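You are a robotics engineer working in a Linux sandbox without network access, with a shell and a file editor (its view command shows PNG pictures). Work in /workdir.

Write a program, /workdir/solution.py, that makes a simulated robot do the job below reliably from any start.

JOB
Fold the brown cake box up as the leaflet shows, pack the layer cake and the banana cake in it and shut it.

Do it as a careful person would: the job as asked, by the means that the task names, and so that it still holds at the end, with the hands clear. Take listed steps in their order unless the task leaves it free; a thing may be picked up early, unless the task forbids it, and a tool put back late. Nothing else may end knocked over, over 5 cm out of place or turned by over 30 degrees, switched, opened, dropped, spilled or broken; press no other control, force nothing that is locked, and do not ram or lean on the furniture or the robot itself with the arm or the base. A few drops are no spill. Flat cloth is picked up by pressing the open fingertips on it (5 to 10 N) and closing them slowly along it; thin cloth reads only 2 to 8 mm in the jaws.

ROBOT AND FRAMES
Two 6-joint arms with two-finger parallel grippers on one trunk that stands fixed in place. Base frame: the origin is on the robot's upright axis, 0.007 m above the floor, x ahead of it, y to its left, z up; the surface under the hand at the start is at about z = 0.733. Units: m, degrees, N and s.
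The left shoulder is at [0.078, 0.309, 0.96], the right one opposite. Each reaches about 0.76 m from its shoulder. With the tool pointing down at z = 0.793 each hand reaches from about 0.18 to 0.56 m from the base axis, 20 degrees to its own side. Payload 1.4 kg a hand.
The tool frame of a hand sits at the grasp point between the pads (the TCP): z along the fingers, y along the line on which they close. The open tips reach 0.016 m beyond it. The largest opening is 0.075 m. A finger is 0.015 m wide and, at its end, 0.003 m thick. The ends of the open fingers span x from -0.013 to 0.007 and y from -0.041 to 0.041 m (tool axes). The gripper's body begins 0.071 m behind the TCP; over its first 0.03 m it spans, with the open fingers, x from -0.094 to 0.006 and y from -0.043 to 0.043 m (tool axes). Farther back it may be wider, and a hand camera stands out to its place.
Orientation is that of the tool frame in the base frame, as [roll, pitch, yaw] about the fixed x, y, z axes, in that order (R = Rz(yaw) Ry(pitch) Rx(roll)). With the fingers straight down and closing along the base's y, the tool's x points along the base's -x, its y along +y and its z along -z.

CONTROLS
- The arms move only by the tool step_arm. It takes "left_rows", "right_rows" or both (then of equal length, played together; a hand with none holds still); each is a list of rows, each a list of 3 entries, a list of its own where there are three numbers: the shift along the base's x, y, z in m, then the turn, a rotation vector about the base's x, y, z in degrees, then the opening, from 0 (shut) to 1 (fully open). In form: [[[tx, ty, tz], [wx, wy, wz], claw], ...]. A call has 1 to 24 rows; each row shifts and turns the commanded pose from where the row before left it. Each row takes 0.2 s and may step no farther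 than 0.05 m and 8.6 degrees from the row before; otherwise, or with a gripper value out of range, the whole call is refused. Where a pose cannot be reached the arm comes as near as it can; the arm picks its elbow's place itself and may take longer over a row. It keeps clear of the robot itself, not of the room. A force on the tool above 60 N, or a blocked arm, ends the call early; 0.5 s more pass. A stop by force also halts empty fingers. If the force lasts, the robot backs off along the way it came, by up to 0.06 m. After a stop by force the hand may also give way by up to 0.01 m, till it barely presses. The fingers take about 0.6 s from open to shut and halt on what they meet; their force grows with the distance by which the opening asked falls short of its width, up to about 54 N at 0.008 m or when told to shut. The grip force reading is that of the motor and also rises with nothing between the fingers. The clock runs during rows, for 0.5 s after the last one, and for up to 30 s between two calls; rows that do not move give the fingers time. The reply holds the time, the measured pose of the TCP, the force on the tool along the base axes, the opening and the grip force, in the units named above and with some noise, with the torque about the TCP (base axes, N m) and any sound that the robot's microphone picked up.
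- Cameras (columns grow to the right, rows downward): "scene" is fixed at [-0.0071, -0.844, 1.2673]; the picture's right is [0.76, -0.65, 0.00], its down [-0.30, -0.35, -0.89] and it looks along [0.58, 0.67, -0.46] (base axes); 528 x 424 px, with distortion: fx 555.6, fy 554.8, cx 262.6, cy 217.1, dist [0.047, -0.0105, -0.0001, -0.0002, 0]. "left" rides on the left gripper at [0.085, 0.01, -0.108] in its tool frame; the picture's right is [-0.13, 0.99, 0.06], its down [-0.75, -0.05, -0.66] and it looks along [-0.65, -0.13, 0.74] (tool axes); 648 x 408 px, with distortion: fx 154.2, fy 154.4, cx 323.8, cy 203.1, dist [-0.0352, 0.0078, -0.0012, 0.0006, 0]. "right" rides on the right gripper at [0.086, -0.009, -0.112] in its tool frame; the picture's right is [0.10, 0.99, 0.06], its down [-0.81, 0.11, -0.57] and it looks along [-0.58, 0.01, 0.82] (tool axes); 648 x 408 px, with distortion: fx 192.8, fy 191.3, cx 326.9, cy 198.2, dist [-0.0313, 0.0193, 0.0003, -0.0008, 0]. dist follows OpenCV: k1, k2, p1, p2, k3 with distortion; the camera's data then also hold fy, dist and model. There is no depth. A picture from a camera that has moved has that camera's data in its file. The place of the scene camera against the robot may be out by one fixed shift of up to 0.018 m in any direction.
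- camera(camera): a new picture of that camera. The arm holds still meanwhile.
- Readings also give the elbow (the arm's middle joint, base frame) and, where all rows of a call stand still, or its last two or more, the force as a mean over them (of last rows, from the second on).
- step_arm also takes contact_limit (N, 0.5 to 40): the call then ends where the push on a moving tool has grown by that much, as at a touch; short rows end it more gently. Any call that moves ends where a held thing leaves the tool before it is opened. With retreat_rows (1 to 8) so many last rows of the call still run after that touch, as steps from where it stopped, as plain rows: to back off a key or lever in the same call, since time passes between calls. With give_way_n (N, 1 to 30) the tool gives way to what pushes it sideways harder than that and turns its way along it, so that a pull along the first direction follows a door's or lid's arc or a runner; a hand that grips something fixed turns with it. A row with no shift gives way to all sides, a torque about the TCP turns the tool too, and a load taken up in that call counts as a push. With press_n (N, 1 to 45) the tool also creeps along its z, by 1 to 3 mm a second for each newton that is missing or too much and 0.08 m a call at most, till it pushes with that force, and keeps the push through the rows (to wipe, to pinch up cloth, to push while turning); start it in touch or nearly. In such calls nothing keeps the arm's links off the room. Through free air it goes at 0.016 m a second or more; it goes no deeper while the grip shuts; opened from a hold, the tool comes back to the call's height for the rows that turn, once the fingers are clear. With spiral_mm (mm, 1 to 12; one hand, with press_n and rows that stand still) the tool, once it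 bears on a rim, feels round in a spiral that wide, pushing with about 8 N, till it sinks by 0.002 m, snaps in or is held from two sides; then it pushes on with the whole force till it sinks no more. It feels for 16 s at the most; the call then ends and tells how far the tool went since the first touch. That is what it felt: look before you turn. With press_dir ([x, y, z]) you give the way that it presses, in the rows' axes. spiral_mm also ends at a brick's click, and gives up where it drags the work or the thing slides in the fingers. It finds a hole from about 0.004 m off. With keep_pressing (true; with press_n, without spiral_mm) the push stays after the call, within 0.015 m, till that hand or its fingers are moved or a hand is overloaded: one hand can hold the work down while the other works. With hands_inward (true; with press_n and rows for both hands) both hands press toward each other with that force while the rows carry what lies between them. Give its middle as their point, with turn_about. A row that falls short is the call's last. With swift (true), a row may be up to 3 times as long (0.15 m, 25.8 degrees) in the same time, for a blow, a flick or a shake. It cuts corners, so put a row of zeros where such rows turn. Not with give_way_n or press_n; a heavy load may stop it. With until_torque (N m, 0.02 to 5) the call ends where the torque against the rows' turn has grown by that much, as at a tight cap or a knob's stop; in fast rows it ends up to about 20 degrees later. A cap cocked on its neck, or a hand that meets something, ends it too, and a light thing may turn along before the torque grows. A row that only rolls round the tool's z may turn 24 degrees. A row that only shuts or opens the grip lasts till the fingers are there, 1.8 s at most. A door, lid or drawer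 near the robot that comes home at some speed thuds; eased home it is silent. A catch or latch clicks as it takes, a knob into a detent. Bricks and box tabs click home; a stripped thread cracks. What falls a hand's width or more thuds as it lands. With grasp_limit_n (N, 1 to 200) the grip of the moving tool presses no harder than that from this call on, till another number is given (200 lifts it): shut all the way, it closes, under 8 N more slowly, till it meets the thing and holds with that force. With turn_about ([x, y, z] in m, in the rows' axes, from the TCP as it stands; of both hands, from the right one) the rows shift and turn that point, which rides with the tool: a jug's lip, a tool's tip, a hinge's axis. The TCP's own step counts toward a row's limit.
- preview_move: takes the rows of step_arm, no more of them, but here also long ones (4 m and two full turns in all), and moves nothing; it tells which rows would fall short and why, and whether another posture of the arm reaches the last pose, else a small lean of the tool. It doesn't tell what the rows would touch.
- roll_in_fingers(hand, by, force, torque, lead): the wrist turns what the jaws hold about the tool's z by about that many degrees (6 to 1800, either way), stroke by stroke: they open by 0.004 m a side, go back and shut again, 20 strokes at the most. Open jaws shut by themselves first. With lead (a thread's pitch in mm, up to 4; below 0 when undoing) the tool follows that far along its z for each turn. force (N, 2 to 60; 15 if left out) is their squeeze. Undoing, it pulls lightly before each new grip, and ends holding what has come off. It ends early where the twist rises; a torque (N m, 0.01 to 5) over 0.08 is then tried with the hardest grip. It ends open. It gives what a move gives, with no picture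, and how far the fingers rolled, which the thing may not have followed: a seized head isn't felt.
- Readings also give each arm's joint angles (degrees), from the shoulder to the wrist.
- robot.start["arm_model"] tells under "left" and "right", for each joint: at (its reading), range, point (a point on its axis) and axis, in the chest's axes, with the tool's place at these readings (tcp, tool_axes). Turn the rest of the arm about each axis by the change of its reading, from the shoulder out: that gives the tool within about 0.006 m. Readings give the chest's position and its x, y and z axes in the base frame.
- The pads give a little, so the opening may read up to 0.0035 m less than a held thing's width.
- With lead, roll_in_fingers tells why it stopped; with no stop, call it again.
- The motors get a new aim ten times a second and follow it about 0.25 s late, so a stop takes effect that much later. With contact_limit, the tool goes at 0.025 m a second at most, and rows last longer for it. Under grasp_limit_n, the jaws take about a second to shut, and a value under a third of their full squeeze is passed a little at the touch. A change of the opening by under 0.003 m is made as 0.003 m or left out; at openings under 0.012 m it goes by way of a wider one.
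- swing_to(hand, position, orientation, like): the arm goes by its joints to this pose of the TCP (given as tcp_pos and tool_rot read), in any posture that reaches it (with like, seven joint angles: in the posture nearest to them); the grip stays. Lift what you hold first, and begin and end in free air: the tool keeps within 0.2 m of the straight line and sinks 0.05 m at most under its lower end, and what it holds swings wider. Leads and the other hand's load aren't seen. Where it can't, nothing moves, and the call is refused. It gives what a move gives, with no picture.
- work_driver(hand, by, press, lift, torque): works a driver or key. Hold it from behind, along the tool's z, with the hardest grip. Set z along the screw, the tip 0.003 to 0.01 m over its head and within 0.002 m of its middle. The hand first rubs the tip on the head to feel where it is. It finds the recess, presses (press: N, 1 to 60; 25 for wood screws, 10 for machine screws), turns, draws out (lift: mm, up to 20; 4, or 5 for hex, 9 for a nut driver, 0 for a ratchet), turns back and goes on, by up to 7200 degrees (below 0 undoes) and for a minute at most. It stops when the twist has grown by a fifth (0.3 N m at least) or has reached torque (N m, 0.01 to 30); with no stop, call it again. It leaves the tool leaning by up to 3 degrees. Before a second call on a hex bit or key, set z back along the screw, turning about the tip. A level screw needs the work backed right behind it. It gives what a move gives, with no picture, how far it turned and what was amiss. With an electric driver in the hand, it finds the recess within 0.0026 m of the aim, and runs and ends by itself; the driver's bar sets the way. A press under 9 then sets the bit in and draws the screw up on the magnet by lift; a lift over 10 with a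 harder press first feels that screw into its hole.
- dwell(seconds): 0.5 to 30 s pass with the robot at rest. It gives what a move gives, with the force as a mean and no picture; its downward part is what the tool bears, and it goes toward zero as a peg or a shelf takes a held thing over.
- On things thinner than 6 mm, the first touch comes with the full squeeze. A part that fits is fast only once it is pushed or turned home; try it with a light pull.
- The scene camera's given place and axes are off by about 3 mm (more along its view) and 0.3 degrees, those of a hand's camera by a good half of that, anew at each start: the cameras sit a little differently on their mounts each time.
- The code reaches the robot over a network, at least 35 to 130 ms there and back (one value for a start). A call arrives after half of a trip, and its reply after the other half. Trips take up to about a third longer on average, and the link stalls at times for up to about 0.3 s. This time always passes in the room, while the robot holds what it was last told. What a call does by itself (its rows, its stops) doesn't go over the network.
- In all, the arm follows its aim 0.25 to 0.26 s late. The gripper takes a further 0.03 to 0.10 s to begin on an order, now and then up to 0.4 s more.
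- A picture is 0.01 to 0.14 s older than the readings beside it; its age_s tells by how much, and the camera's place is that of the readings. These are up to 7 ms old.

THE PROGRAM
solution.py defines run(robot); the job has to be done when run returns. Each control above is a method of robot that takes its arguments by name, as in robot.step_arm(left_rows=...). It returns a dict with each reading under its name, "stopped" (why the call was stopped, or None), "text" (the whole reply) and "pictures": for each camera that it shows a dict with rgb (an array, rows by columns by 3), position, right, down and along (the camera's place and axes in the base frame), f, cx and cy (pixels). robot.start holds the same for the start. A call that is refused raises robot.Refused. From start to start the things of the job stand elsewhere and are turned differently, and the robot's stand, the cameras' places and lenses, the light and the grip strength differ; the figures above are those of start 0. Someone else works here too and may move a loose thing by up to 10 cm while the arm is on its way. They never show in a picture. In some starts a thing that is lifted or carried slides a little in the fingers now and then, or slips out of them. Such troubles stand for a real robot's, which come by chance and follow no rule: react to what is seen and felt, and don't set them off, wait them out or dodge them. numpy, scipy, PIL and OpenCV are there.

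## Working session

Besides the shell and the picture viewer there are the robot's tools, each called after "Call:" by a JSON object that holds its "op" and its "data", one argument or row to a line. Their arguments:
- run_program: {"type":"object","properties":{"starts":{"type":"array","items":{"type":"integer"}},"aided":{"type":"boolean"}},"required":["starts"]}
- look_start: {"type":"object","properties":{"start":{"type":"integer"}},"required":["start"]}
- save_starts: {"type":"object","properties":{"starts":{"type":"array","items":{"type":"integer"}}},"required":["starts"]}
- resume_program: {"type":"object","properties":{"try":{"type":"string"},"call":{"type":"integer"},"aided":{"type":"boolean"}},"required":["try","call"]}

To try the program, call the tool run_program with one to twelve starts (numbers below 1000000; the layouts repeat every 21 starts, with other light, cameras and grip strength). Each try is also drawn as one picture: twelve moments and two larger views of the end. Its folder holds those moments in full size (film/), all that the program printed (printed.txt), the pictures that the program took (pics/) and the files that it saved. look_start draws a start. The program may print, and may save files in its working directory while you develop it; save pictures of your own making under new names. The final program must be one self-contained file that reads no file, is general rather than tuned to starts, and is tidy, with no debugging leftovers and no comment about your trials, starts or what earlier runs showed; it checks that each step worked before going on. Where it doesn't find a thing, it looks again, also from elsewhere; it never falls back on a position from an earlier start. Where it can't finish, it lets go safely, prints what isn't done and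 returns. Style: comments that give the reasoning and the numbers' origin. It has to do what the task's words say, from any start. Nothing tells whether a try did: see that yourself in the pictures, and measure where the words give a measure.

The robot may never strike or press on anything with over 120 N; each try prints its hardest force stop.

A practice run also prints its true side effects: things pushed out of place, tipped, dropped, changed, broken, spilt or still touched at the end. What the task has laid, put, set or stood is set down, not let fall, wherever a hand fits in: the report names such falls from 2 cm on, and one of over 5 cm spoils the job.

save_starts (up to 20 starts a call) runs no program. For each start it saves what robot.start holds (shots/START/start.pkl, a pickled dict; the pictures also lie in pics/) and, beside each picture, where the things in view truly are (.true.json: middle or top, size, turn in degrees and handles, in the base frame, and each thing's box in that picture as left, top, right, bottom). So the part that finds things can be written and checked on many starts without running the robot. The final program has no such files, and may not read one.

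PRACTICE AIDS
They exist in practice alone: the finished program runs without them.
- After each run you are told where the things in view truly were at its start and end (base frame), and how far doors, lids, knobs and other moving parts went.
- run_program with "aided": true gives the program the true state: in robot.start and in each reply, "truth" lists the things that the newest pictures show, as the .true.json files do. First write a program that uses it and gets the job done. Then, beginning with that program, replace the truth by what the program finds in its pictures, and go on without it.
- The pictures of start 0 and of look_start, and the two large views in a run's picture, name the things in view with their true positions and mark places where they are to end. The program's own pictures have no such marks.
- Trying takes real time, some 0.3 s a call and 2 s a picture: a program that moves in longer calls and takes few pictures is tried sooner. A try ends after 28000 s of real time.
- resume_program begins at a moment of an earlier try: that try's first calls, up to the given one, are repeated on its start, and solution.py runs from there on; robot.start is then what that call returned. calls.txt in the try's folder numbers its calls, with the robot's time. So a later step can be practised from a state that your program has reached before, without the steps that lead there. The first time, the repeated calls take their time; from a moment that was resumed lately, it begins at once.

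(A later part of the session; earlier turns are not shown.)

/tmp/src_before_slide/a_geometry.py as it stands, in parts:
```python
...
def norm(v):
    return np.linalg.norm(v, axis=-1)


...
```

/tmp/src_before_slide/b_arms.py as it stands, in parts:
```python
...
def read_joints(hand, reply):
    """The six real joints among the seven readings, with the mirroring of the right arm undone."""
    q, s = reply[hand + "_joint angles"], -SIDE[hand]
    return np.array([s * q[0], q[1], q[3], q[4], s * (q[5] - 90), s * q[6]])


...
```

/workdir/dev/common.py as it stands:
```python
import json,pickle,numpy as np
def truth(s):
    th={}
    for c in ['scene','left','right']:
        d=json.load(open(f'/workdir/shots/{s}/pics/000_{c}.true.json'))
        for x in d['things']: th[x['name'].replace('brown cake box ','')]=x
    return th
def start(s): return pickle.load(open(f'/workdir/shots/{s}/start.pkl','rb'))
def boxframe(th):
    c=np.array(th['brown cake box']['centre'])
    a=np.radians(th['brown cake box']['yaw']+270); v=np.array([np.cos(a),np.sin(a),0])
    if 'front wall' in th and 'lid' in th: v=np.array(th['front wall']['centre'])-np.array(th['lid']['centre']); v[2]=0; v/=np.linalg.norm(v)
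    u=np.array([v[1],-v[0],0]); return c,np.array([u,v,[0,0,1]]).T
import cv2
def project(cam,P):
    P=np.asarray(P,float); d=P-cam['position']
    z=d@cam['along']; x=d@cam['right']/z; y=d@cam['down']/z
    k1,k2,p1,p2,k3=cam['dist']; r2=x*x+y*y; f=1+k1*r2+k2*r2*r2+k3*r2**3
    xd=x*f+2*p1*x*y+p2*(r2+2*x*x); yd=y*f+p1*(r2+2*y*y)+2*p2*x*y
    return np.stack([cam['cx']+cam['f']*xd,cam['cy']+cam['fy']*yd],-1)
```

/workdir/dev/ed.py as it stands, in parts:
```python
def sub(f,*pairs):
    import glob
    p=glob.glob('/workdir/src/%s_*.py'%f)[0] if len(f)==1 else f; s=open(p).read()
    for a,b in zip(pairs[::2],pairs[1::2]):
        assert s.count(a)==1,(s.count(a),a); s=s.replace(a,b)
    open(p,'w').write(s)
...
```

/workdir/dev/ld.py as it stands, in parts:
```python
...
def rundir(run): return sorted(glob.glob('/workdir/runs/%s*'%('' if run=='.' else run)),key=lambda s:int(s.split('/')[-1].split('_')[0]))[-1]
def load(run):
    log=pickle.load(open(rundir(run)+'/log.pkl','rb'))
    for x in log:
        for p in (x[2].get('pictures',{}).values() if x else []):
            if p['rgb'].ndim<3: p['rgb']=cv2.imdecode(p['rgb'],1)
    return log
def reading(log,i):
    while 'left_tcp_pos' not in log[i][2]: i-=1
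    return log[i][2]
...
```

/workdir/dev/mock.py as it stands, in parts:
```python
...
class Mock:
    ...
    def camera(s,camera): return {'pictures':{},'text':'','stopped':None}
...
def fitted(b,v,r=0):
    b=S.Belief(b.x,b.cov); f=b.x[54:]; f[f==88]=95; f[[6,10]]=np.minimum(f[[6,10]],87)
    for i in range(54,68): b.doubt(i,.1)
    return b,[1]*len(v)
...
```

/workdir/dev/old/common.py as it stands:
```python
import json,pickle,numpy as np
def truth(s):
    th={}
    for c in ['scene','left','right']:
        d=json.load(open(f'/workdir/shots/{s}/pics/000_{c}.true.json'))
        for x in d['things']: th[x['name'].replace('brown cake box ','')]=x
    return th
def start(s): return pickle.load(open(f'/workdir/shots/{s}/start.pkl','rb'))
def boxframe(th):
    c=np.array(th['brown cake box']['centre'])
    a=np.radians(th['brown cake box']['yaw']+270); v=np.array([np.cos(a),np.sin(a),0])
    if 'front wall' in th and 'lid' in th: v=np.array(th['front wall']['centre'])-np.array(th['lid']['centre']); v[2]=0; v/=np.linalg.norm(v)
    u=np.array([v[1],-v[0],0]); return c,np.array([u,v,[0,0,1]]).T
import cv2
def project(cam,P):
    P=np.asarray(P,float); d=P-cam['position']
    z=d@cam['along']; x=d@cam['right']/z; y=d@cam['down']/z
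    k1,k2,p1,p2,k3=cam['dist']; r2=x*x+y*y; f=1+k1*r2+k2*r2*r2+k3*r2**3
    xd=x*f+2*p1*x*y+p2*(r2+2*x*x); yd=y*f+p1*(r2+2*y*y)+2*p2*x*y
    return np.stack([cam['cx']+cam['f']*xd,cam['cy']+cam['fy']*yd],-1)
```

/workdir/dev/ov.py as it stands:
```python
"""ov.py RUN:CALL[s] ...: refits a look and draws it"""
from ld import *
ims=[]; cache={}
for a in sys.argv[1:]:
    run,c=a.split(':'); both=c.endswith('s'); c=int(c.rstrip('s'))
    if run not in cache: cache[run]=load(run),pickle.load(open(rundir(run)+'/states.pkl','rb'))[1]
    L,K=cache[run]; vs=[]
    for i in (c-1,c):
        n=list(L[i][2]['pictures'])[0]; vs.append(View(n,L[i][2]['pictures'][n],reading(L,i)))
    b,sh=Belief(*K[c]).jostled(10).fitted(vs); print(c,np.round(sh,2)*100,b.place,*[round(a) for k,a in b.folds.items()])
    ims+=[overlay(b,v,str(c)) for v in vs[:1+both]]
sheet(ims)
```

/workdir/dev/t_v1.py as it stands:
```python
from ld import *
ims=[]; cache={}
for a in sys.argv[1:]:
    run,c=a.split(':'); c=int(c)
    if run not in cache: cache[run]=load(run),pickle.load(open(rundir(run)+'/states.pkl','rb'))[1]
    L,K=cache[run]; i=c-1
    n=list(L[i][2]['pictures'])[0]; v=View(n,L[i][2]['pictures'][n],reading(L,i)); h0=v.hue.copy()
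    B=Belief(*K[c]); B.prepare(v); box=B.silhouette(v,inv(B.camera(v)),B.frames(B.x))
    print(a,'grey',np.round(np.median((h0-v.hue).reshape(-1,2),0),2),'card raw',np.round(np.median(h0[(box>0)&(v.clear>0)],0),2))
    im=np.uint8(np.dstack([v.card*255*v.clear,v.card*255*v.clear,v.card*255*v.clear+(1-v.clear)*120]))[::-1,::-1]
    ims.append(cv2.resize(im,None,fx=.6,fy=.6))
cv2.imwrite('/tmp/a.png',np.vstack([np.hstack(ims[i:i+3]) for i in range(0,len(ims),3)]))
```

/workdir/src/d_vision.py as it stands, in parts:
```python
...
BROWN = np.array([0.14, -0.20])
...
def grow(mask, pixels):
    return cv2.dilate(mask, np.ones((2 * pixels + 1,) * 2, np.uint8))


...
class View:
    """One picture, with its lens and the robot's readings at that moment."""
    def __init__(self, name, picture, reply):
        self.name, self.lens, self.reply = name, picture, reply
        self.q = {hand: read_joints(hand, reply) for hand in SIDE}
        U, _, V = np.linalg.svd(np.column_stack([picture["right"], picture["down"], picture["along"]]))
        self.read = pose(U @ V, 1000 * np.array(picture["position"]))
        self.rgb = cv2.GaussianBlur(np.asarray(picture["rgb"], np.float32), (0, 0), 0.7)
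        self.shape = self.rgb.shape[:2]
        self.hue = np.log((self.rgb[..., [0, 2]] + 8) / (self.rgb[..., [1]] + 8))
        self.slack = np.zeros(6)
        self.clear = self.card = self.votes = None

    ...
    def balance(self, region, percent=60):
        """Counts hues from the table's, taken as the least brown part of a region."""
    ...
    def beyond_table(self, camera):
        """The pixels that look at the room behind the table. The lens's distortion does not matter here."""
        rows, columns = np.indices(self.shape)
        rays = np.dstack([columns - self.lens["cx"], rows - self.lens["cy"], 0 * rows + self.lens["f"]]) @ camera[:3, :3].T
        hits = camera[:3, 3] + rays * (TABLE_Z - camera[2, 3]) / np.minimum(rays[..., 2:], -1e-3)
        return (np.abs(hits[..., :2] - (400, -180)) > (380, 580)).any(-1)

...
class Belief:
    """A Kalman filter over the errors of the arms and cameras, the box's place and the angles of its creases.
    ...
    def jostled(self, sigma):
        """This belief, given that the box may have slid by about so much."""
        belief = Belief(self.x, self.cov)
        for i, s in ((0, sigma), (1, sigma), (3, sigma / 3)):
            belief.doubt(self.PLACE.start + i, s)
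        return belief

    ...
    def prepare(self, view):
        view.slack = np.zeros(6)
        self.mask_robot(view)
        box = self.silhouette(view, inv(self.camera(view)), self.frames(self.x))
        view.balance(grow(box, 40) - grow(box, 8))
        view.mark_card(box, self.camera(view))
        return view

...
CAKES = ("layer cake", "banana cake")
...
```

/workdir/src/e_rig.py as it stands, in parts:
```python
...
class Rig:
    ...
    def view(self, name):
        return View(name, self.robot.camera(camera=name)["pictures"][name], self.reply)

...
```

View /tmp/a.png

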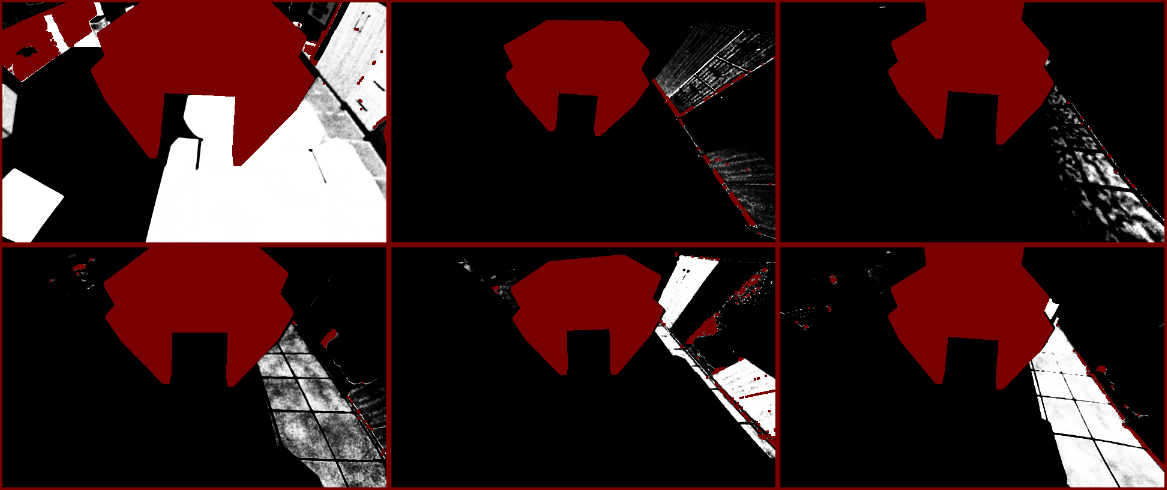

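```bash
cd /workdir/dev && cat > t_o1.py <<'EOF'
from ld import *
run,h,a,b=sys.argv[1:5]; L=load(run)
for i in range(int(a),int(b)):
    n,k,r=L[i]
    if h+'_tcp_pos' not in r: continue
    rows=k.get(h+'_rows')
    print(i,n[:2],'%.1f'%r['time_s'],len(rows) if rows else 0,np.sum([x[0] for x in rows],0)*1000 if rows else '','->',np.array(r[h+'_tcp_pos'])*1000,'F',np.array(r[h+'_wrist_force']),'q',read_joints(h,r)[:4])
EOF
./py t_o1.py 084_start53 right 196 229; cat ../src/b_arms.py | sed -n 1,70p
```

```text
196 st 268.1 1 [-5.9 -1.3 -2.6] -> [ 323.1 -256.5  785.4] F [ 1.9  0.5 -2.8] q [ 19.6  24.  125.2  36.8]
197 st 269.7 5 [-11.1   1.2   2.9] -> [ 307.4 -256.8  787. ] F [ 1.4  0.  -0.8] q [ 20.5  21.7 128.6  36.3]
198 st 270.7 2 [ 0.7  0.1 60.1] -> [ 306.9 -256.6  846.5] F [-0.1  0.  -1.7] q [ 20.6  12.5 123.8  50. ]
199 st 273.6 12 [105.3 -14.2  25.7] -> [ 412.7 -269.9  875.7] F [-8.3 -0.8 -1.3] q [ 5.3 36.9 80.9 68.3]
202 st 277.7 15 [97.9 -4.8 -8. ] -> [ 510.6 -273.7  867.8] F [-7.8 -0.6 -0.8] q [-1.6 50.6 57.6 78.1]
205 st 279.2 2 [ 17.3  40.4 -26.5] -> [ 531.  -236.5  842.8] F [7.1 0.5 0.5] q [ 3.  60.1 45.6 81.9]
206 st 280.0 1 [-2.9  1.7 -1.5] -> [ 525.8 -234.6  839. ] F [-13.7  -2.   -1.3] q [ 3.2 60.3 46.2 82.5]
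207 st 280.7 1 [ 2.3 -0.2  2.2] -> [ 528.  -234.4  838.8] F [4.7 1.1 0.1] q [ 3.3 60.2 46.4 81.7]
208 st 281.9 3 [ -0.1  -0.  -70.2] -> [ 530.2 -234.2  773.7] F [-0.2 -0.7  1.6] q [ 3.3 63.9 54.2 69.8]
209 st 282.6 1 [-1.6 -0.6 -1.8] -> [ 527.4 -234.2  770.7] F [-12.1   0.2   1.4] q [ 3.3 64.4 54.1 70.2]
210 st 283.4 1 [ 1.2 -0.6  1.2] -> [ 528.2 -234.9  769.3] F [-4.5 -0.9  1.6] q [ 3.2 64.4 54.4 69.7]
211 st 284.4 1 [0.4 0.1 2.6] -> [ 528.7 -235.   769.9] F [11.8  1.6 -1.8] q [ 3.2 64.2 54.6 69.4]
212 st 287.7 14 [ -21.7  -24.1 -106.1] -> [ 525.7 -236.   761.6] F [-6.  -0.9 31. ] q [ 3.3 64.6 55.7 68.3]
213 st 289.1 1 [12.8  0.2  5.1] -> [ 528.4 -234.6  765. ] F [-6.3 -0.6 30.6] q [ 3.5 64.2 55.7 68.1]
214 st 291.1 5 [-132.1   -4.     4.1] -> [ 509.1 -232.9  751.4] F [-1.1  2.3 25.7] q [  4.2  41.  108.3  11.8]
215 dw 292.6 0  -> [ 496.4 -232.7  745.7] F [-8.  -0.6 27.3] q [  4.3  41.  108.9  13.8]
216 st 296.4 16 [157.3  27.3 143.4] -> [ 543.6 -234.4  816. ] F [ 1.4  0.7 -1.9] q [  3.6  36.2 100.   21.1]
217 st 297.4 2 [-0.1  0.  31.7] -> [ 543.6 -234.5  846.5] F [ 0.1  0.7 -2.2] q [ 3.6 33.  97.5 27. ]
218 st 299.2 6 [-25.8 -47.3  18.2] -> [ 517.4 -282.1  870.8] F [-9.   0.5 -1.3] q [-2.3 52.2 53.9 79.7]
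221 st 300.7 2 [  9.5  47.4 -29.6] -> [ 527.9 -234.8  840.1] F [-10.5  -0.3  -0.7] q [ 3.2 60.1 46.3 81.9]
222 st 301.9 3 [ -0.1  -0.1 -70.2] -> [ 529.  -235.   772.5] F [ 9.6  0.8 -0.7] q [ 3.1 64.  54.4 69.8]
223 st 302.6 1 [-1.6 -0.6 -0.6] -> [ 527.5 -234.6  770.9] F [ 2.1 -0.1  0.4] q [ 3.2 64.2 54.4 69.9]
224 st 303.4 1 [-0.1 -1.   1. ] -> [ 527.2 -234.8  769. ] F [3.9 1.4 1.9] q [ 3.2 63.9 55.3 69.1]
225 st 304.2 1 [ 0.2 -0.8  2.9] -> [ 526.5 -235.4  769.2] F [ 0.3  0.6 -1.6] q [ 3.1 63.9 55.3 69.3]
226 st 307.5 14 [ -21.5  -24.  -105.6] -> [ 525.7 -236.6  760.7] F [-7.6 -0.1 30.8] q [ 3.2 64.5 56.1 67.9]
227 st 308.5 1 [12.8  0.2  5.1] -> [ 527.1 -236.6  765.4] F [-2.1 -1.1 31.3] q [ 3.2 63.9 56.1 68. ]
228 st 310.5 5 [-133.7   -3.8    5.7] -> [ 508.7 -233.9  751.8] F [ 1.   1.8 23.6] q [  3.9  40.8 108.7  11.4]


# ---------------------------------------------------------------- the arms

# Link lengths and joint ranges are those of robot.start["arm_model"], the ranges less 2 degrees.
SIDE = {"left": 1, "right": -1}
SHOULDER_OUT, UPPER, FORE, FORE_UP, WRIST = 20, 264, 245, 60, 74
TOOL = np.array([44, 0, 166.3])
LOW = np.array([-148.0, -88, 14, -88, -88, -118])
HIGH = np.array([148.0, 118, 175, 88, 88, 118])
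TIP = np.array([0, 0, 16.0])  # the fingers' ends in the tool's frame
JAWS = 75.0
DOWN = np.diag([-1.0, 1, -1])


def foot(hand):
    return np.array([60.0, 300 * SIDE[hand], 960])


def read_joints(hand, reply):
    """The six real joints among the seven readings, with the mirroring of the right arm undone."""
    q, s = reply[hand + "_joint angles"], -SIDE[hand]
    return np.array([s * q[0], q[1], q[3], q[4], s * (q[5] - 90), s * q[6]])


def read_pose(hand, reply):
    R = Rotation.from_euler("xyz", reply[hand + "_tool_rot"], degrees=True).as_matrix()
    return pose(R, 1000 * np.array(reply[hand + "_tcp_pos"]))


def chain(hand, q):
    """The tool's pose, and a point and the direction of each joint's axis."""
    R1 = rot(EZ, q[0])
    R2 = R1 @ rot(EY, q[1])
    R3 = R2 @ rot(EY, q[2])
    R4 = R3 @ rot(EY, q[3])
    R5 = R4 @ rot(EX, q[4])
    R6 = R5 @ rot(EZ, q[5])
    p1 = foot(hand)
    p2 = p1 + R1[:, 0] * SHOULDER_OUT
    p3 = p2 + R2[:, 2] * UPPER
    p4 = p3 + R3[:, 2] * FORE - R3[:, 0] * FORE_UP
    p5 = p4 + R4[:, 2] * WRIST
    axes = np.array([EZ, R1[:, 1], R1[:, 1], R1[:, 1], R4[:, 0], R5[:, 2]])
    return pose(R6, p5 + R6 @ TOOL), np.array([p1, p2, p3, p4, p5, p5]), axes


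def solve(hand, T):
    """The joint angles for a tool pose, with the elbow up and the wrist unflipped."""
    R = T[:3, :3]
    w = T[:3, 3] - R @ TOOL - foot(hand)
    q1 = bearing(w[0], w[1])
    M = rot(EZ, -q1) @ R
    pitch = bearing(M[2, 2], M[0, 2]) % 360
    r = np.hypot(w[0], w[1]) - SHOULDER_OUT - WRIST * sind(pitch)
    z = w[2] - WRIST * cosd(pitch)
    fore = np.hypot(FORE, FORE_UP)
    bend = np.degrees(np.arccos(np.clip((r * r + z * z - UPPER ** 2 - fore ** 2) / (2 * UPPER * fore), -1, 1)))
    q2 = bearing(z, r) - bearing(UPPER + fore * cosd(bend), fore * sind(bend))
    q3 = bend + bearing(FORE, FORE_UP)
    return np.array([q1, q2, q3, pitch - q2 - q3, -np.degrees(np.arcsin(np.clip(M[1, 2], -1, 1))), bearing(M[1, 1], M[1, 0])])


def room(q):
    """Degrees left to the nearest joint stop. A nearly straight elbow counts as one: under 50 degrees, which is
    a room of 3, the hand can be 10 mm short of its reading."""
    return min((q - LOW).min(), (HIGH - q).min(), (q[2] - 25) / 9)


def aim(z, y):
```

```bash
cd /workdir/dev && cat > t_v2.py <<'EOF'
from ld import *
np.set_printoptions(precision=2)
for run in sys.argv[1:]:
    L,K=load(run),pickle.load(open(rundir(run)+'/states.pkl','rb'))[1]; G={}
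    for c in K:
        if not(L[c] and L[c-1] and L[c][0]=='camera' and L[c][1]['camera']=='scene' and L[c-1][0]=='camera'): continue
        i=c-1
        n=list(L[i][2]['pictures'])[0]; v=View(n,L[i][2]['pictures'][n],reading(L,i)); h0=v.hue.copy()
        B=Belief(*K[c]); B.prepare(v); G.setdefault(n,[]).append(np.median((h0-v.hue).reshape(-1,2),0))
    print(run,*['%s n%d med %s off>.07: %d'%(n[0],len(g),np.median(g,0),(norm(np.array(g)-np.median(g,0))>.07).sum()) for n,g in G.items()])
EOF
ls -d ../runs/084_* ../runs/077_* | xargs -n1 basename | xargs -P2 -n6 ./py t_v2.py; sed -n 345,442p ../src/d_vision.py
```

```text
077_start20 r n44 med [ 0.01 -0.06] off>.07: 0 l n11 med [ 0.05 -0.  ] off>.07: 0
077_start22 r n41 med [ 0.07 -0.12] off>.07: 0 l n10 med [ 0.07 -0.06] off>.07: 0
077_start23 r n38 med [ 0.06 -0.06] off>.07: 1 l n9 med [ 0.05 -0.03] off>.07: 0
077_start25 r n38 med [-0.    0.03] off>.07: 0 l n10 med [ 0.03 -0.08] off>.07: 0
077_start26 r n38 med [0.06 0.02] off>.07: 0 l n11 med [ 0.   -0.04] off>.07: 0
077_start6 r n18 med [-0.02 -0.07] off>.07: 0
077_start14 r n40 med [ 0.09 -0.08] off>.07: 2 l n9 med [ 0.1  -0.15] off>.07: 0
077_start15 r n39 med [ 0.04 -0.05] off>.07: 0 l n9 med [ 0.05 -0.1 ] off>.07: 0
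077_start16 r n39 med [ 0.01 -0.03] off>.07: 0 l n9 med [ 0.09 -0.06] off>.07: 0
077_start17 r n39 med [ 0.05 -0.08] off>.07: 0 l n17 med [0.1  0.01] off>.07: 0
077_start18 r n39 med [0.02 0.02] off>.07: 0 l n9 med [ 0.1  -0.04] off>.07: 0
077_start19 r n41 med [ 0.06 -0.11] off>.07: 0 l n10 med [ 0.04 -0.06] off>.07: 0
084_start42 r n40 med [-0.   -0.04] off>.07: 0 l n9 med [ 0.11 -0.08] off>.07: 0
084_start44 r n41 med [-0.01 -0.07] off>.07: 0 l n10 med [ 0.06 -0.06] off>.07: 0
084_start45 r n45 med [-0.03 -0.11] off>.07: 0 l n9 med [ 0.01 -0.04] off>.07: 0
084_start49 r n46 med [ 0.12 -0.08] off>.07: 5 l n10 med [ 0.02 -0.1 ] off>.07: 0
084_start50 r n49 med [ 0.02 -0.05] off>.07: 5 l n9 med [-0.   -0.06] off>.07: 0
084_start51 r n41 med [ 0.1  -0.13] off>.07: 0 l n10 med [ 0.08 -0.07] off>.07: 0
084_start52 r n40 med [ 0.06 -0.12] off>.07: 0 l n11 med [-0.02 -0.14] off>.07: 0
084_start53 r n22 med [ 0.02 -0.03] off>.07: 0
084_start54 r n42 med [ 0.01 -0.06] off>.07: 0 l n8 med [-0.  -0.1] off>.07: 0
084_start55 r n40 med [-0.1  -0.17] off>.07: 0 l n9 med [ 0.01 -0.11] off>.07: 0
084_start58 r n40 med [ 0.02 -0.05] off>.07: 1 l n9 med [ 0.04 -0.04] off>.07: 0
084_start59 r n44 med [ 0.04 -0.06] off>.07: 4 l n9 med [-0.02 -0.08] off>.07: 0
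                belief, total = fit, total + share
        if total > most:
            best, most = Belief(belief.x), total
    return best


# ---------------------------------------------------------------- seeing the cakes

CAKES = ("layer cake", "banana cake")
CAKE_SIZE = np.array([124, 46, 31.5])  # of both, as measured on pictures; the fit allows for some percent more or less


class Cake:
    """A cake as a block that lies at x, y, z (its underside) and yaw."""

    def __init__(self, name, x, y, z, yaw, percent=100):
        self.name, self.numbers = name, np.array([x, y, z, yaw, percent], float)
        self.frame, self.size = lying(x, y, z, yaw), CAKE_SIZE * percent / 100

    def moved(self, frame):
        return Cake(self.name, *frame[:3, 3], bearing(*frame[:2, 0]), self.numbers[4])

    def rim(self, level=1, margin=0):
        """Its outline in the base frame, at the underside (0) or the top (1)."""
        x, y = self.size[:2] / 2 + margin
        return apply(self.frame, finer(corners((-x, x), (-y, y), [level * self.size[2]])[[0, 1, 3, 2]]))

    def patch(self, view, T, margin=0, boxed=False):
        """The pixels by which it is known: its top, and the banana cake's brown sides too unless they are seen against card."""
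        levels = (0.9, 1) if boxed or self.name == "layer cake" else (0.1, 1)
        return view.paint([apply(T, np.vstack([self.rim(level, margin) for level in levels]))], convex=True)


def crust(view):
    """How much redder than card each pixel is."""
    return cv2.GaussianBlur(np.float32(view.hue @ (1, -BROWN[0] / BROWN[1])), (0, 0), 1)


def mottled_patch(view):
    """The banana cake against card: its crust is redder and its slices are yellower. In deep shadow, hue is mere noise."""
    light, usable = view.rgb.sum(-1), view.clear * (1 - grow(np.uint8(view.hue[..., 0] < -0.12), 2))
    unlike = np.abs(crust(view) - np.median(np.r_[crust(view)[usable > 0], 0]))
    unlike *= np.minimum(1, light / np.average(light, weights=usable + 1e-9)) * usable
    mask = cv2.morphologyEx(np.uint8(unlike > max(0.045, 0.3 * unlike.max())), cv2.MORPH_OPEN, np.ones((2, 2)))
    blobs = cv2.findContours(cv2.morphologyEx(mask, cv2.MORPH_CLOSE, np.ones((5, 5))), cv2.RETR_EXTERNAL, cv2.CHAIN_APPROX_SIMPLE)[0]
    parts = [blob for blob in blobs if cv2.contourArea(blob) >= 0.15 * max(map(cv2.contourArea, blobs))]
    return cv2.fillPoly(0 * mask, [cv2.convexHull(np.vstack(parts))], 1) if parts else mask


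def cake_votes(name, view, boxed=False):
    """1 where a pixel has the cake's colour, -1 where it has the ground's. The line is drawn at a quarter of its depth of hue."""
    if boxed and name == "banana cake":
        return np.float32((2.0 * mottled_patch(view) - 1) * view.clear)
    red, blue = view.hue[..., 0], view.hue[..., 1]
    fade = np.interp(view.rgb[..., 1], (130, 230), (1, 0.3))  # the share of its hue that a glossy top keeps in glare
    green, brown = np.minimum(-red - 0.08 * fade, -red - blue - 0.2 * fade), np.minimum(red - blue - 0.06 - 0.14 * fade, red)
    return np.float32(np.clip((green if name == "layer cake" else brown) / (0.04 * fade), -1, 1) * view.clear)


def fit_cake(belief, views, cake, steps=(10, 10, 0, 8, 3), boxed=False):
    """The cake moved to where the pictures show it, and how well it stands out there (up to 1)."""
    cameras, votes, clear = [inv(belief.camera(view)) for view in views], [], []
    for view, T in zip(views, cameras):
        belief.mask_robot(view)
        mouth = view.paint([apply(T @ belief.box, 0.92 * RIMS["base"] + WALL * EZ)])
        view.clear *= mouth if boxed else 1 - grow(belief.silhouette(view, T, belief.frames(belief.x)), 2)
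        view.balance(mouth if boxed else cake.patch(view, T, 50) - cake.patch(view, T, 15), 100)
        clear.append(view.clear * (view.rgb[..., 1] < 240))  # full glare is white on cake and table alike
        votes.append(cake_votes(cake.name, view, boxed) * clear[-1])

    def total(images, numbers, margin=0):
        patches = [Cake(cake.name, *numbers).patch(view, T, margin, boxed) for view, T in zip(views, cameras)]
        return sum(image[patch > 0].sum() for image, patch in zip(images, patches))

    found = climb(lambda numbers: total(votes, numbers) * (1 - ((numbers[4] - 100) / 30) ** 2), cake.numbers, steps, 0.4)
    inside = total(votes, found) / max(total(clear, found), 150)
    around = (total(votes, found, 12) - total(votes, found)) / max(total(clear, found, 12) - total(clear, found), 100)
    cake = Cake(cake.name, *found)
    if cake.name == "banana cake" and inside > 0:  # with its slices it is mottled, unlike a drawn box or a brown floor
        tones = np.concatenate([crust(view)[cake.patch(view, T, 0, boxed) * view.clear > 0] for view, T in zip(views, cameras)])
        inside = min(inside, np.ptp(np.percentile(tones, (20, 90))) / 0.11)
    return cake, min(inside, -around)


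def find_cake(belief, views, name):
    """The likeliest place of a cake on the table, and how sure that is: up to 0.8, if the pictures show all of it."""
    table, votes, voters = belief.place[2] - CARD / 2, 0, 1
    for view in views:
        T = inv(belief.camera(view))
        belief.mask_robot(view)
        view.clear *= 1 - grow(belief.silhouette(view, T, belief.frames(belief.x)), 2)
        view.balance(view.paint([apply(T, TABLE_MIDDLE)]), 100)
        vote, seen = from_above(belief, view, cake_votes(name, view), table + CAKE_SIZE[2])
        votes, voters = votes + vote * seen, voters + seen
    places = slide(votes / voters, [Cake(name, 0, 0, 0, 0).rim()], 3, (np.abs(GRID[..., :2] - (530, 100)) < (230, 500)).all(-1))
    cake, quality = max((fit_cake(belief, views, Cake(name, x, y, table, yaw)) for x, y, yaw in places), key=lambda fit: fit[1])
    shown = np.any([view.shows(apply(inv(belief.camera(view)), cake.rim())) for view in views], 0)
    return cake, min(quality, shown.mean() - 0.2)
```

```bash
cd /workdir && ls -la src && grep -n "def balance" -A 10 src/d_vision.py && grep -n "def straddle" -A 14 src/f_fold.py | cut -c1-150 && cat dev/ed.py
```

```text
total 120
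drwxr-xr-x 2 agent agent  4096 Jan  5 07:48 .
drwxr-xr-x 8 agent agent  4096 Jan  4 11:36 ..
-rw-r--r-- 1 agent agent  2805 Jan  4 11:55 a_geometry.py
-rw-r--r-- 1 agent agent  4175 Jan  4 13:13 b_arms.py
-rw-r--r-- 1 agent agent  3496 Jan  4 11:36 c_blank.py
-rw-r--r-- 1 agent agent 24770 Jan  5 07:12 d_vision.py
-rw-r--r-- 1 agent agent 12510 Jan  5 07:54 e_rig.py
-rw-r--r-- 1 agent agent 21350 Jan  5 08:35 f_fold.py
-rw-r--r-- 1 agent agent 14891 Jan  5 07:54 g_cakes.py
-rw-r--r-- 1 agent agent  8085 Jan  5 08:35 h_lid.py
-rw-r--r-- 1 agent agent  1277 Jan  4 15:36 i_run.py
69:    def balance(self, region, percent=60):
70-        """Counts hues from the table's, taken as the least brown part of a region."""
71-        clipped = self.rgb[..., 0] > 248
72-        hue = self.hue[(region > 0) & (self.clear > 0) & ~clipped]
73-        if len(hue) > 50:
74-            warmth = hue[:, 0] - hue[:, 1]
75-            self.hue = self.hue - np.median(hue[warmth <= np.percentile(warmth, percent)], 0)
76-        # Where red is overexposed, blue alone has to tell brown from grey.
77-        self.hue[clipped, 0] = np.maximum(self.hue[clipped, 0], self.hue[clipped, 1] * BROWN[0] / BROWN[1])
78-
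79-    def beyond_table(self, camera):
82:    def straddle(self):
83-        """Brings the outer finger down beside the panel's edge. The tilt is the card's thickness over the open jaws."""
84-        self.hand.travel(self.outer(-2.3, self.length + 4, 6, self.span), self.span)
85-        self.hand.settle()
86-
87-    def stroke(self, seconds):
88-        """Lifts a flat panel, which has nothing to grip: the outer finger takes its edge by friction and rocks up."""
89-        hand, length, span = self.hand, self.length, self.span
90-        self.straddle()
91-        hand.contact = fingertip(-self.way, span - 25)
92-        hand.move(self.outer(-2.3, length + 4, 0, span), push=[NONE, -32 * EZ])
93-        hand.contact = fingertip(-self.way, span - 7)
94-        hand.move(self.inner(-2.3, length + 7 - span, 3, span - 6), 0, grasp_limit_n=16)  # under 13 N the edge slips
95-        gap = max(hand.width, length)
96-        hand.move([self.inner(tilt, length - gap, 3, gap) for tilt in np.linspace(5, 28, 5)])
def sub(f,*pairs):
    import glob
    p=glob.glob('/workdir/src/%s_*.py'%f)[0] if len(f)==1 else f; s=open(p).read()
    for a,b in zip(pairs[::2],pairs[1::2]):
        assert s.count(a)==1,(s.count(a),a); s=s.replace(a,b)
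    open(p,'w').write(s)
def span(f,a,b,new):
    import glob
    p=glob.glob('/workdir/src/%s_*.py'%f)[0]; s=open(p).read(); assert s.count(a)==1,a; i=s.index(a); j=s.index(b,i+1) if b else len(s)
    open(p,'w').write(s[:i]+new+s[j:])
```

```bash
cd /workdir && grep '#1 done' runs/084_start52/notes.txt runs/084_start45/notes.txt runs/084_start50/notes.txt runs/084_start59/notes.txt | sed 's/LEFT //g' | cut -c1-1100; grep '#0 done' runs/084_start59/notes.txt | cut -c1-200; cd dev; ./py tr.py 084_start45 left 908 946 back lid flap | cut -c1-120
```

```text
runs/084_start52/notes.txt:[229] CARRY:l:p25r0o0>600,170 <45 lay q93 -1,-4,-1> grip 46.1/45.3+0 4.6N carry_cake: lay605,175,749,0 CARRY:b:p25r0o0>630,260 <95 ban q76 2,-1,-2> grip 46.9/47.4+0 5.1N carry_cake: lay672,195,749,0 ban632,265,749,0 <145 no ban67> DRAG:l:p43r18o20s>648,176(-12,-19,15) <150 lay q94 -3,-5,0> grip 55.3/44.6+13 3.6N drag_cake: lay660,185,749,0 <190 no ban61> DRAG:l:p40r10o0>652,181(0,0,15) <195 lay q95 -3,-4,1> grip 50.5/44.6+4 3.3N drag_cake:   #1 done
runs/084_start45/notes.txt:[185] CARRY:b:p25r0o0>600,245 <45 ban q89 2,4,0> grip 42.8/43.2+0 5.4N carry_cake: ban595,241,759,0 CARRY:b:p25r0o0>600,275 <95 ban q90 2,3,0> grip 42.8/43.2+0 5.4N carry_cake: ban595,269,759,0 DRAG:l:p45r0o40>650,188(-20,-75,-30) <147 lay q87 13,4,0> grip 43.2/42.5+0 4.6N drag_cake: lay639,178,759,0  #1 done
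runs/084_start50/notes.txt:[166] CARRY:l:p25r0o0>600,170 <45 lay q96 5,-7,0> grip 43.2/45.0+0 4.6N carry_cake: lay593,178,748,0 CARRY:l:p30r0o0>620,185 <103 lay q87 8,-7,0> grip 43.2/47.0+0 5.1N carry_cake: lay606,192,748,0  #1 done
runs/084_start59/notes.txt:[222] CARRY:b:p40r0o0>620,140 <46 ban q81 11,3,-1> grip 42.0/43.6+0 4.6N carry_cake: ban627,132,748,0 CARRY:b:p30r0o0>610,155 <105 ban q75 9,-2,0> grip 41.9/45.0+0 4.7N carry_cake: ban610,149,748,0 CARRY:l:p20r0o0>600,260 <165 lay q87 -1,-1,0> grip 41.9/44.3+0 4.8N carry_cake: lay599,254,748,0  #1 done
[35] cal 100,100,99,97,99,28,96,98,97,95,99,98,99,98 off -9,1,-2,0 box459,-213,735,20 lay483,110,748,0 ban686,274,748,0 #0 done
908 3 g30 w30 0N -4,107,113 -11,89,136 F -4,0,3 | 83.9 43.1 65.4 d0,43,0,-1 
909 8 g62 w62 0N -13,-57,137 -12,-119,136 F 10,-7,3 | 44.7 21.5 54.5 d12,138,0,-2 
910 3 g62 w62 0N 3,-67,116 5,-130,117 F 1,0,0 | 44.7 21.5 54.1 d12,138,0,-2 
911 st w62 0N 3,-65,115 5,-127,116 F 0,-1,0 | 44.7 21.5 54.1 d12,138,0,-2 
912 st w62 0N 3,-66,115 5,-128,116 F 0,-1,0 | 44.7 21.5 54.1 d12,138,0,-2 
913 st w62 0N 1,-66,114 3,-129,115 F 2,0,1 | 44.7 21.5 54.1 d12,138,0,-2 
914 1 g60 w59 0N -3,-67,109 -1,-127,111 F 4,-3,2 | 44.7 21.5 54.1 d12,138,0,-2 
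915 st w59 0N 3,-71,110 5,-131,113 F -1,0,1 | 44.7 21.5 54.1 d12,138,0,-2 
916 2 g54 w53 0N 0,-77,111 2,-130,117 F 4,-1,1 | 44.7 21.5 54.1 d12,138,0,-2 
917 st w53 0N 5,-80,112 7,-132,119 F 0,1,0 | 44.7 21.5 54.1 d12,138,0,-2 
918 1 g48 w47 0N 4,-86,112 5,-132,121 F 1,0,1 | 44.7 21.5 54.1 d12,138,0,-2 
919 st w47 0N 4,-86,112 5,-133,121 F 1,0,1 | 44.7 21.5 54.1 d12,138,0,-2 
920 1 g44 w44 0N 8,-93,112 9,-135,123 F -2,3,0 | 44.7 21.5 54.1 d12,138,0,-2 
921 st w44 0N 9,-91,112 10,-134,123 F -3,1,0 | 44.7 21.5 54.1 d12,138,0,-2 
922 1 g44 w44 0N 7,-89,113 9,-132,124 F -2,0,-2 | 44.7 21.5 54.1 d12,138,0,-2 
923 st w44 0N 7,-89,113 9,-132,123 F -2,1,0 | 44.7 21.5 54.1 d12,138,0,-2 
924 2 g45 w44 0N 12,-86,99 13,-127,115 F -5,3,-1 | 44.7 21.5 54.1 d12,138,0,-2 
925 st w44 0N 11,-84,98 12,-125,113 F -4,1,-1 | 44.7 21.5 54.1 d12,138,0,-2 
926 2 g46 w44 0N 13,-82,86 14,-122,105 F -6,3,0 | 44.7 21.5 54.1 d12,138,0,-2 
927 st w44 0N 8,-80,83 9,-119,102 F -2,0,1 | 44.7 21.5 54.1 d12,138,0,-2 
928 2 g47 w47 0N 7,-76,71 8,-116,94 F -1,0,0 | 44.7 21.5 54.1 d12,138,0,-2 
929 st w47 0N 7,-75,70 8,-116,94 F -1,0,1 | 44.7 21.5 54.1 d12,138,0,-2 
930 1 g49 w47 0N 7,-73,62 8,-113,88 F -1,0,-2 | 44.7 21.5 54.1 d12,138,0,-2 
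931 st w47 0N 2,-73,60 3,-113,85 F 4,0,-1 | 44.7 21.5 54.1 d12,138,0,-2 
932 1 g50 w50 0N 4,-70,50 5,-112,78 F 0,-1,-2 | 44.7 21.5 54.1 d12,138,0,-2 
933 4 g52 w53 0N 5,-64,52 6,-113,73 F 1,0,2 | 44.7 21.5 54.1 d12,138,0,-2 
934 3 g54 w53 0N 8,-60,60 10,-113,70 F -3,1,1 | 44.7 21.5 54.1 d12,138,0,-2 
935 2 g70 w70 0N 10,-43,64 12,-113,68 F -3,1,0 | 41.7 21.1 54.1 d12,138,0,-2 
936 3 g70 w70 0N -1,-36,71 1,-105,61 F 3,-4,0 | 36.9 20.4 54.1 d12,138,0,-2 
937 1 g70 w70 0N -7,-33,65 -6,-103,54 F 10,-5,0 | 36.9 20.4 54.1 d12,138,0,-2 
938 1 g70 w70 0N 1,-41,64 3,-110,55 F 2,0,-1 | 36.9 20.4 54.1 d12,138,0,-2 
939 st w70 0N 3,-40,65 5,-110,56 F 0,-1,-1 | 36.9 20.4 54.1 d12,138,0,-2 
940 1 g70 w70 0N 4,-40,64 6,-110,55 F -1,0,0 | 36.9 20.4 54.1 d12,138,0,-2 
941 1 g70 w70 0N 3,-41,64 5,-111,55 F 0,0,0 | 36.9 20.4 54.1 d12,138,0,-2 
942 dw w70 0N 3,-41,64 5,-111,55 F 1,0,-1 | 36.9 20.4 54.1 d12,138,0,-2 
943 3 g70 w70 0N -9,-32,145 -7,-102,133 F 9,-6,3 | 36.9 20.4 54.1 d12,138,0,-2 
944 11 g75 w75 0N -140,228,161 -174,161,160 F -4,1,-1 | 36.9 20.4 54.1 d12,138,0,-2 
945 st w75 0N -143,228,160 -177,161,160 F -2,0,0 | 36.9 20.4 54.1 d12,138,0,-2 
```

```bash
cd /workdir/dev; ./py tr.py 084_start45 right 893 912 back lid | cut -c1-120; echo; ./py tr.py 084_start45 left 898 908 back lid | cut -c1-120;  cat > t_o2.py <<'EOF'
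from ld import *
run,a,b=sys.argv[1:4]; L=load(run); last=None
for i in range(int(a),int(b)):
    n,k,r=L[i]
    if 'left_tcp_pos' not in r: continue
    t={x['name']:x for x in r.get('truth',[])}
    s=' '.join('%s %s y%d t%d'%(c[:3],np.int32(np.round(np.array(t[c]['centre'])*1000)),t[c]['yaw'],t[c]['tilt']) for c in CAKES if c in t)
    p=np.int32(np.array(r['left_tcp_pos'])*1000)
    if last is None or abs(p-last).max()>2: print(i,len(k.get('left_rows',[])),p,'w%.1f %.1fN'%(r['left_grip_width']*1e3,r['left_grip_force']),s)
    last=p
EOF
./py t_o2.py 084_start52 90 142
```

```text
893 4 g0 w0 39N -6,-278,273 -6,-278,273 F -4,4,-2 | 39.9 7.4 d0,-6,0,0 
894 6 g0 w0 40N -9,-277,139 -9,-277,139 F 0,1,-2 | 39.9 7.4 d0,-6,0,0 
895 4 g0 w0 38N -11,-208,135 -11,-208,135 F 2,0,-1 | 42.3 7.6 d0,-6,0,0 
896 4 g0 w0 39N -8,-147,173 -8,-147,173 F -2,0,0 | 62.3 9.6 d0,-6,0,0 
897 4 g0 w0 39N -13,-85,184 -13,-85,184 F 2,2,2 | 80.0 12.3 d0,-6,0,0 
898 4 g0 w0 39N -11,-36,182 -11,-36,182 F 3,3,-2 | 90.5 18.6 d0,-6,0,0 
899 dw w0 39N -11,-35,182 -11,-35,182 F 1,2,0 | 90.5 18.8 d0,-6,0,0 
900 st w0 39N -11,-45,181 -11,-45,181 F 2,2,0 | 90.4 15.3 d1,3,0,-1 
901 st w0 39N -11,-45,181 -11,-45,181 F 1,2,1 | 90.4 15.3 d1,3,0,-1 
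902 st w0 39N -11,-44,182 -11,-44,182 F 1,1,0 | 90.3 15.2 d1,3,0,0 
903 st w0 39N -12,-46,182 -12,-46,182 F 2,1,0 | 90.0 15.0 d1,5,0,-1 
904 2 g0 w0 39N -6,-27,157 -6,-27,157 F -1,1,-3 | 90.5 27.3 d1,5,0,-1 
905 2 g0 w0 39N -5,-21,125 -5,-21,125 F 0,1,-4 | 90.5 40.6 d1,5,0,-1 
906 2 g0 w0 39N -8,-10,104 -8,-10,104 F 0,1,-2 | 90.5 55.0 d1,4,0,-1 
907 st w0 38N -5,-48,105 -5,-48,105 F 1,1,-3 | 83.8 43.2 d0,43,0,-1 
908 st w0 39N -3,-48,106 -3,-48,106 F -1,0,-3 | 83.9 43.1 d0,43,0,-1 
909 st w0 39N -12,-149,100 -12,-149,100 F -1,1,-2 | 44.7 21.5 d12,138,0,-2 
910 st w0 39N -13,-149,99 -13,-149,99 F 0,0,-2 | 44.7 21.5 d12,138,0,-2 
911 8 g0 w0 38N 5,-249,40 5,-249,40 F 6,1,-2 | 44.7 21.5 d12,138,0,-2 

898 st w9 33N -26,89,31 -26,80,31 F 2,-1,-2 | 90.5 18.6 d0,-6,0,0 
899 dw w9 34N -25,89,31 -26,80,31 F 1,-1,-2 | 90.5 18.8 d0,-6,0,0 
900 1 g30 w30 0N -27,90,30 -26,60,30 F 0,-1,-1 | 90.4 15.3 d1,3,0,-1 
901 2 g30 w30 0N -22,88,64 -22,58,65 F -3,2,2 | 90.4 15.3 d1,3,0,-1 
902 10 g30 w30 0N -11,124,33 -18,106,56 F 1,1,-2 | 90.3 15.2 d1,3,0,0 
903 3 g30 w30 0N -10,87,30 -16,70,53 F 1,-1,-2 | 90.0 15.0 d1,5,0,-1 
904 st w30 0N -10,87,30 -16,70,53 F 1,-2,-2 | 90.5 27.3 d1,5,0,-1 
905 st w30 0N -10,86,30 -17,69,54 F 1,1,-2 | 90.5 40.6 d1,5,0,-1 
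906 st w30 0N -10,88,30 -16,71,53 F 1,-1,-1 | 90.5 55.0 d1,4,0,-1 
907 2 g30 w30 0N -9,105,34 -15,87,57 F 1,2,2 | 83.8 43.2 d0,43,0,-1 
90 24 [515 202 957] w75.0 0.2N lay [605 175 749] y-13 t0 ban [528  32 749] y-152 t0
91 3 [528 200 961] w75.0 0.1N lay [605 175 749] y-13 t0 ban [528  32 749] y-152 t0
93 10 [516  22 834] w75.0 0.0N lay [605 175 749] y-13 t0 ban [528  32 749] y-152 t0
94 2 [517  22 804] w75.0 0.1N lay [605 175 749] y-13 t0 ban [528  32 749] y-152 t0
96 1 [523  21 803] w75.0 0.1N lay [605 175 749] y-13 t0 ban [528  32 749] y-152 t0
97 2 [521  20 793] w75.0 0.1N lay [605 175 749] y-13 t0 ban [528  32 749] y-152 t0
98 2 [523  22 783] w75.0 0.0N lay [605 175 749] y-13 t0 ban [528  32 749] y-152 t0
99 2 [521  22 771] w75.0 0.0N lay [605 175 749] y-13 t0 ban [528  32 749] y-152 t0
100 2 [523  21 765] w75.0 0.1N lay [605 175 749] y-13 t0 ban [528  32 749] y-152 t0
102 1 [522  22 762] w55.0 0.0N lay [605 175 749] y-13 t0 ban [528  32 749] y-152 t0
125 2 [517  26 766] w46.9 4.5N lay [605 175 749] y-13 t0 ban [522  36 751] y-152 t2
126 1 [523  22 778] w46.9 4.6N lay [605 175 749] y-13 t0 ban [528  32 763] y-152 t0
127 2 [524  21 807] w46.9 4.5N lay [605 175 749] y-13 t0 ban [529  32 793] y-152 t0
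128 9 [628 261 809] w46.9 4.4N lay [672 200 749] y-13 t0 ban [632 265 799] y179 t2
130 1 [627 262 803] w46.9 4.6N lay [672 200 749] y-13 t0 ban [632 266 791] y178 t1
131 2 [629 261 796] w46.9 4.7N lay [672 200 749] y-13 t0 ban [633 264 785] y178 t0
132 2 [630 261 788] w46.9 4.7N lay [672 200 749] y-13 t0 ban [635 265 776] y178 t1
133 2 [628 261 774] w46.9 4.5N lay [672 200 749] y-13 t0 ban [633 265 763] y178 t0
134 2 [630 261 762] w46.9 4.7N lay [672 199 749] y-12 t0 ban [634 265 751] y178 t0
135 1 [627 262 759] w46.9 4.3N lay [671 198 749] y-12 t0 ban [632 265 749] y178 t0
136 1 [636 261 770] w62.9 0.1N lay [672 195 749] y-9 t0 ban [632 265 749] y178 t0
137 4 [639 261 832] w62.9 0.0N lay [672 195 749] y-9 t0 ban [632 265 749] y178 t0
138 1 [640 262 838] w62.9 0.0N lay [672 195 749] y-9 t0 ban [632 265 749] y178 t0
139 12 [511  88 966] w75.0 0.1N lay [672 195 749] y-9 t0 ban [632 265 749] y178 t0
141 6 [550 269 963] w75.0 0.0N lay [672 195 749] y-9 t0 ban [632 265 749] y178 t0
```

```bash
cd /workdir/dev && cat > t_v3.py <<'EOF'
"""t_v3.py TAG RUN...: refits all looks, saves shares and places"""
from ld import *
tag=sys.argv[1]
for run in sys.argv[2:]:
    L,K=load(run),pickle.load(open(rundir(run)+'/states.pkl','rb'))[1]; R={}
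    for c in K:
        if not(L[c] and L[c-1] and L[c][0]=='camera' and L[c][1]['camera']=='scene' and L[c-1][0]=='camera'): continue
        vs=[]
        for i in (c-1,c):
            n=list(L[i][2]['pictures'])[0]; vs.append(View(n,L[i][2]['pictures'][n],reading(L,i)))
        b,sh=Belief(*K[c]).jostled(10).fitted(vs); R[c]=(sh,b.x[50:])
    pickle.dump(R,open('/tmp/v3_%s_%s.pkl'%(tag,run),'wb'))
    print(run,len(R),' '.join('%d:%.0f'%(c,100*s[0]) for c,(s,x) in R.items() if s[0]<.72))
EOF
RS="084_start44 084_start49 084_start50 084_start53 084_start58 084_start59 077_start14 077_start23"
echo $RS | xargs -P2 -n4 ./py t_v3.py old
cat > /tmp/e2.py <<'EOF'
import sys; sys.path.insert(0,'/workdir/dev')
from ed import *
sub('d', '''        view.balance(grow(box, 40) - grow(box, 8))
''','''        # No colour cast makes grey as red as a brown floor is. If glare hides the table near the box, its rest has to do.
        table = (1 - grow(box, 8)) * view.clear * (view.hue[..., 0] < 0.18) * ~view.clipped
        ring = table * grow(box, 40)
        view.balance(ring if ring.sum() > 1000 else table * ~view.beyond_table(self.camera(view)))
''',
'''        clipped = self.rgb[..., 0] > 248
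        hue = self.hue[(region > 0) & (self.clear > 0) & ~clipped]
''','''        hue = self.hue[(region > 0) & (self.clear > 0) & ~self.clipped]
''',
'''        self.hue[clipped, 0] = np.maximum(self.hue[clipped, 0], self.hue[clipped, 1] * BROWN[0] / BROWN[1])
''','''        red, blue = self.hue[self.clipped].T
        self.hue[self.clipped, 0] = np.maximum(red, blue * BROWN[0] / BROWN[1])
''',
'''        self.shape = self.rgb.shape[:2]
''','''        self.shape, self.clipped = self.rgb.shape[:2], self.rgb[..., 0] > 248
''')
EOF
python3 /tmp/e2.py; echo NEW; echo $RS | xargs -P2 -n4 ./py t_v3.py new
```

```text
084_start44 51 434:55 447:21
084_start49 56 193:0 209:0 226:0 278:0 544:0
084_start50 58 268:0 289:0 305:0 655:0 687:4
084_start53 22 247:71 273:67 391:71
084_start58 49 279:12
084_start59 53 309:16 327:0 341:58 598:12 626:13
077_start14 49 
077_start23 47 400:7
NEW
084_start44 51 434:64 447:20
084_start49 56 
084_start50 58 
084_start53 22 247:71 273:68 354:70 391:72
084_start58 49 
084_start59 53 327:62 341:58
077_start14 49 
077_start23 47 
```

```bash
cd /workdir/dev && ./py t_v1.py 084_start44:434 084_start44:447 084_start59:341 >/dev/null; cp /tmp/a.png /tmp/b.png; ./py ov.py 084_start44:434 084_start44:447 084_start59:341; python3 -c "
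import cv2,numpy as np
a=cv2.imread('/tmp/a.png');b=cv2.imread('/tmp/b.png')
a=np.hstack([a[:408,:648],a[:408,648:],a[408:,:648]]); a=cv2.resize(a,(b.shape[1],b.shape[0]),interpolation=cv2.INTER_AREA); cv2.imwrite('/tmp/a.png',np.vstack([a,b]))"; grep -h '<434\|<447' ../runs/084_start44/notes.txt | cut -c1-400;  grep -h '<341' ../runs/084_start59/notes.txt | cut -c1-400
```

```text
434 [64. 61.] [409.1 -21.3 743.2  -1.8] 0 0 0 0 0 0 86 -14 90 0 85 -6 90 0
447 [20. 29.] [384.2 -18.7 743.2 -10.7] 0 0 0 0 0 0 86 -20 90 0 85 90 90 0
341 [58. 96.] [ 411.4 -230.4  733.4   -0.8] 0 0 0 0 0 0 66 -1 2 0 88 -2 -14 0
[443] hold:  <434 55,57,76 1,-1,0> (fs=90 ffe=149) fs=86 ffe=88
[459] <447 FAIL 21,34,20,11,27,5,13 0,-1,0 nfe~-14> <450 81,85 -1,-1,0 nfe~-28> (ns=92 nfe=148) ns=87 nfe=87
[344] (fs=148 ffe=-28 fbe=-28 box415,-233,736,-1 t1) bend: fs=85 ffe=-13 fbe=-13 <341 FAIL 58,96,56,58,97,58,99 5,0,0 ffe~-2 fbe~-3> <344 99,98 -1,1,0> 
```

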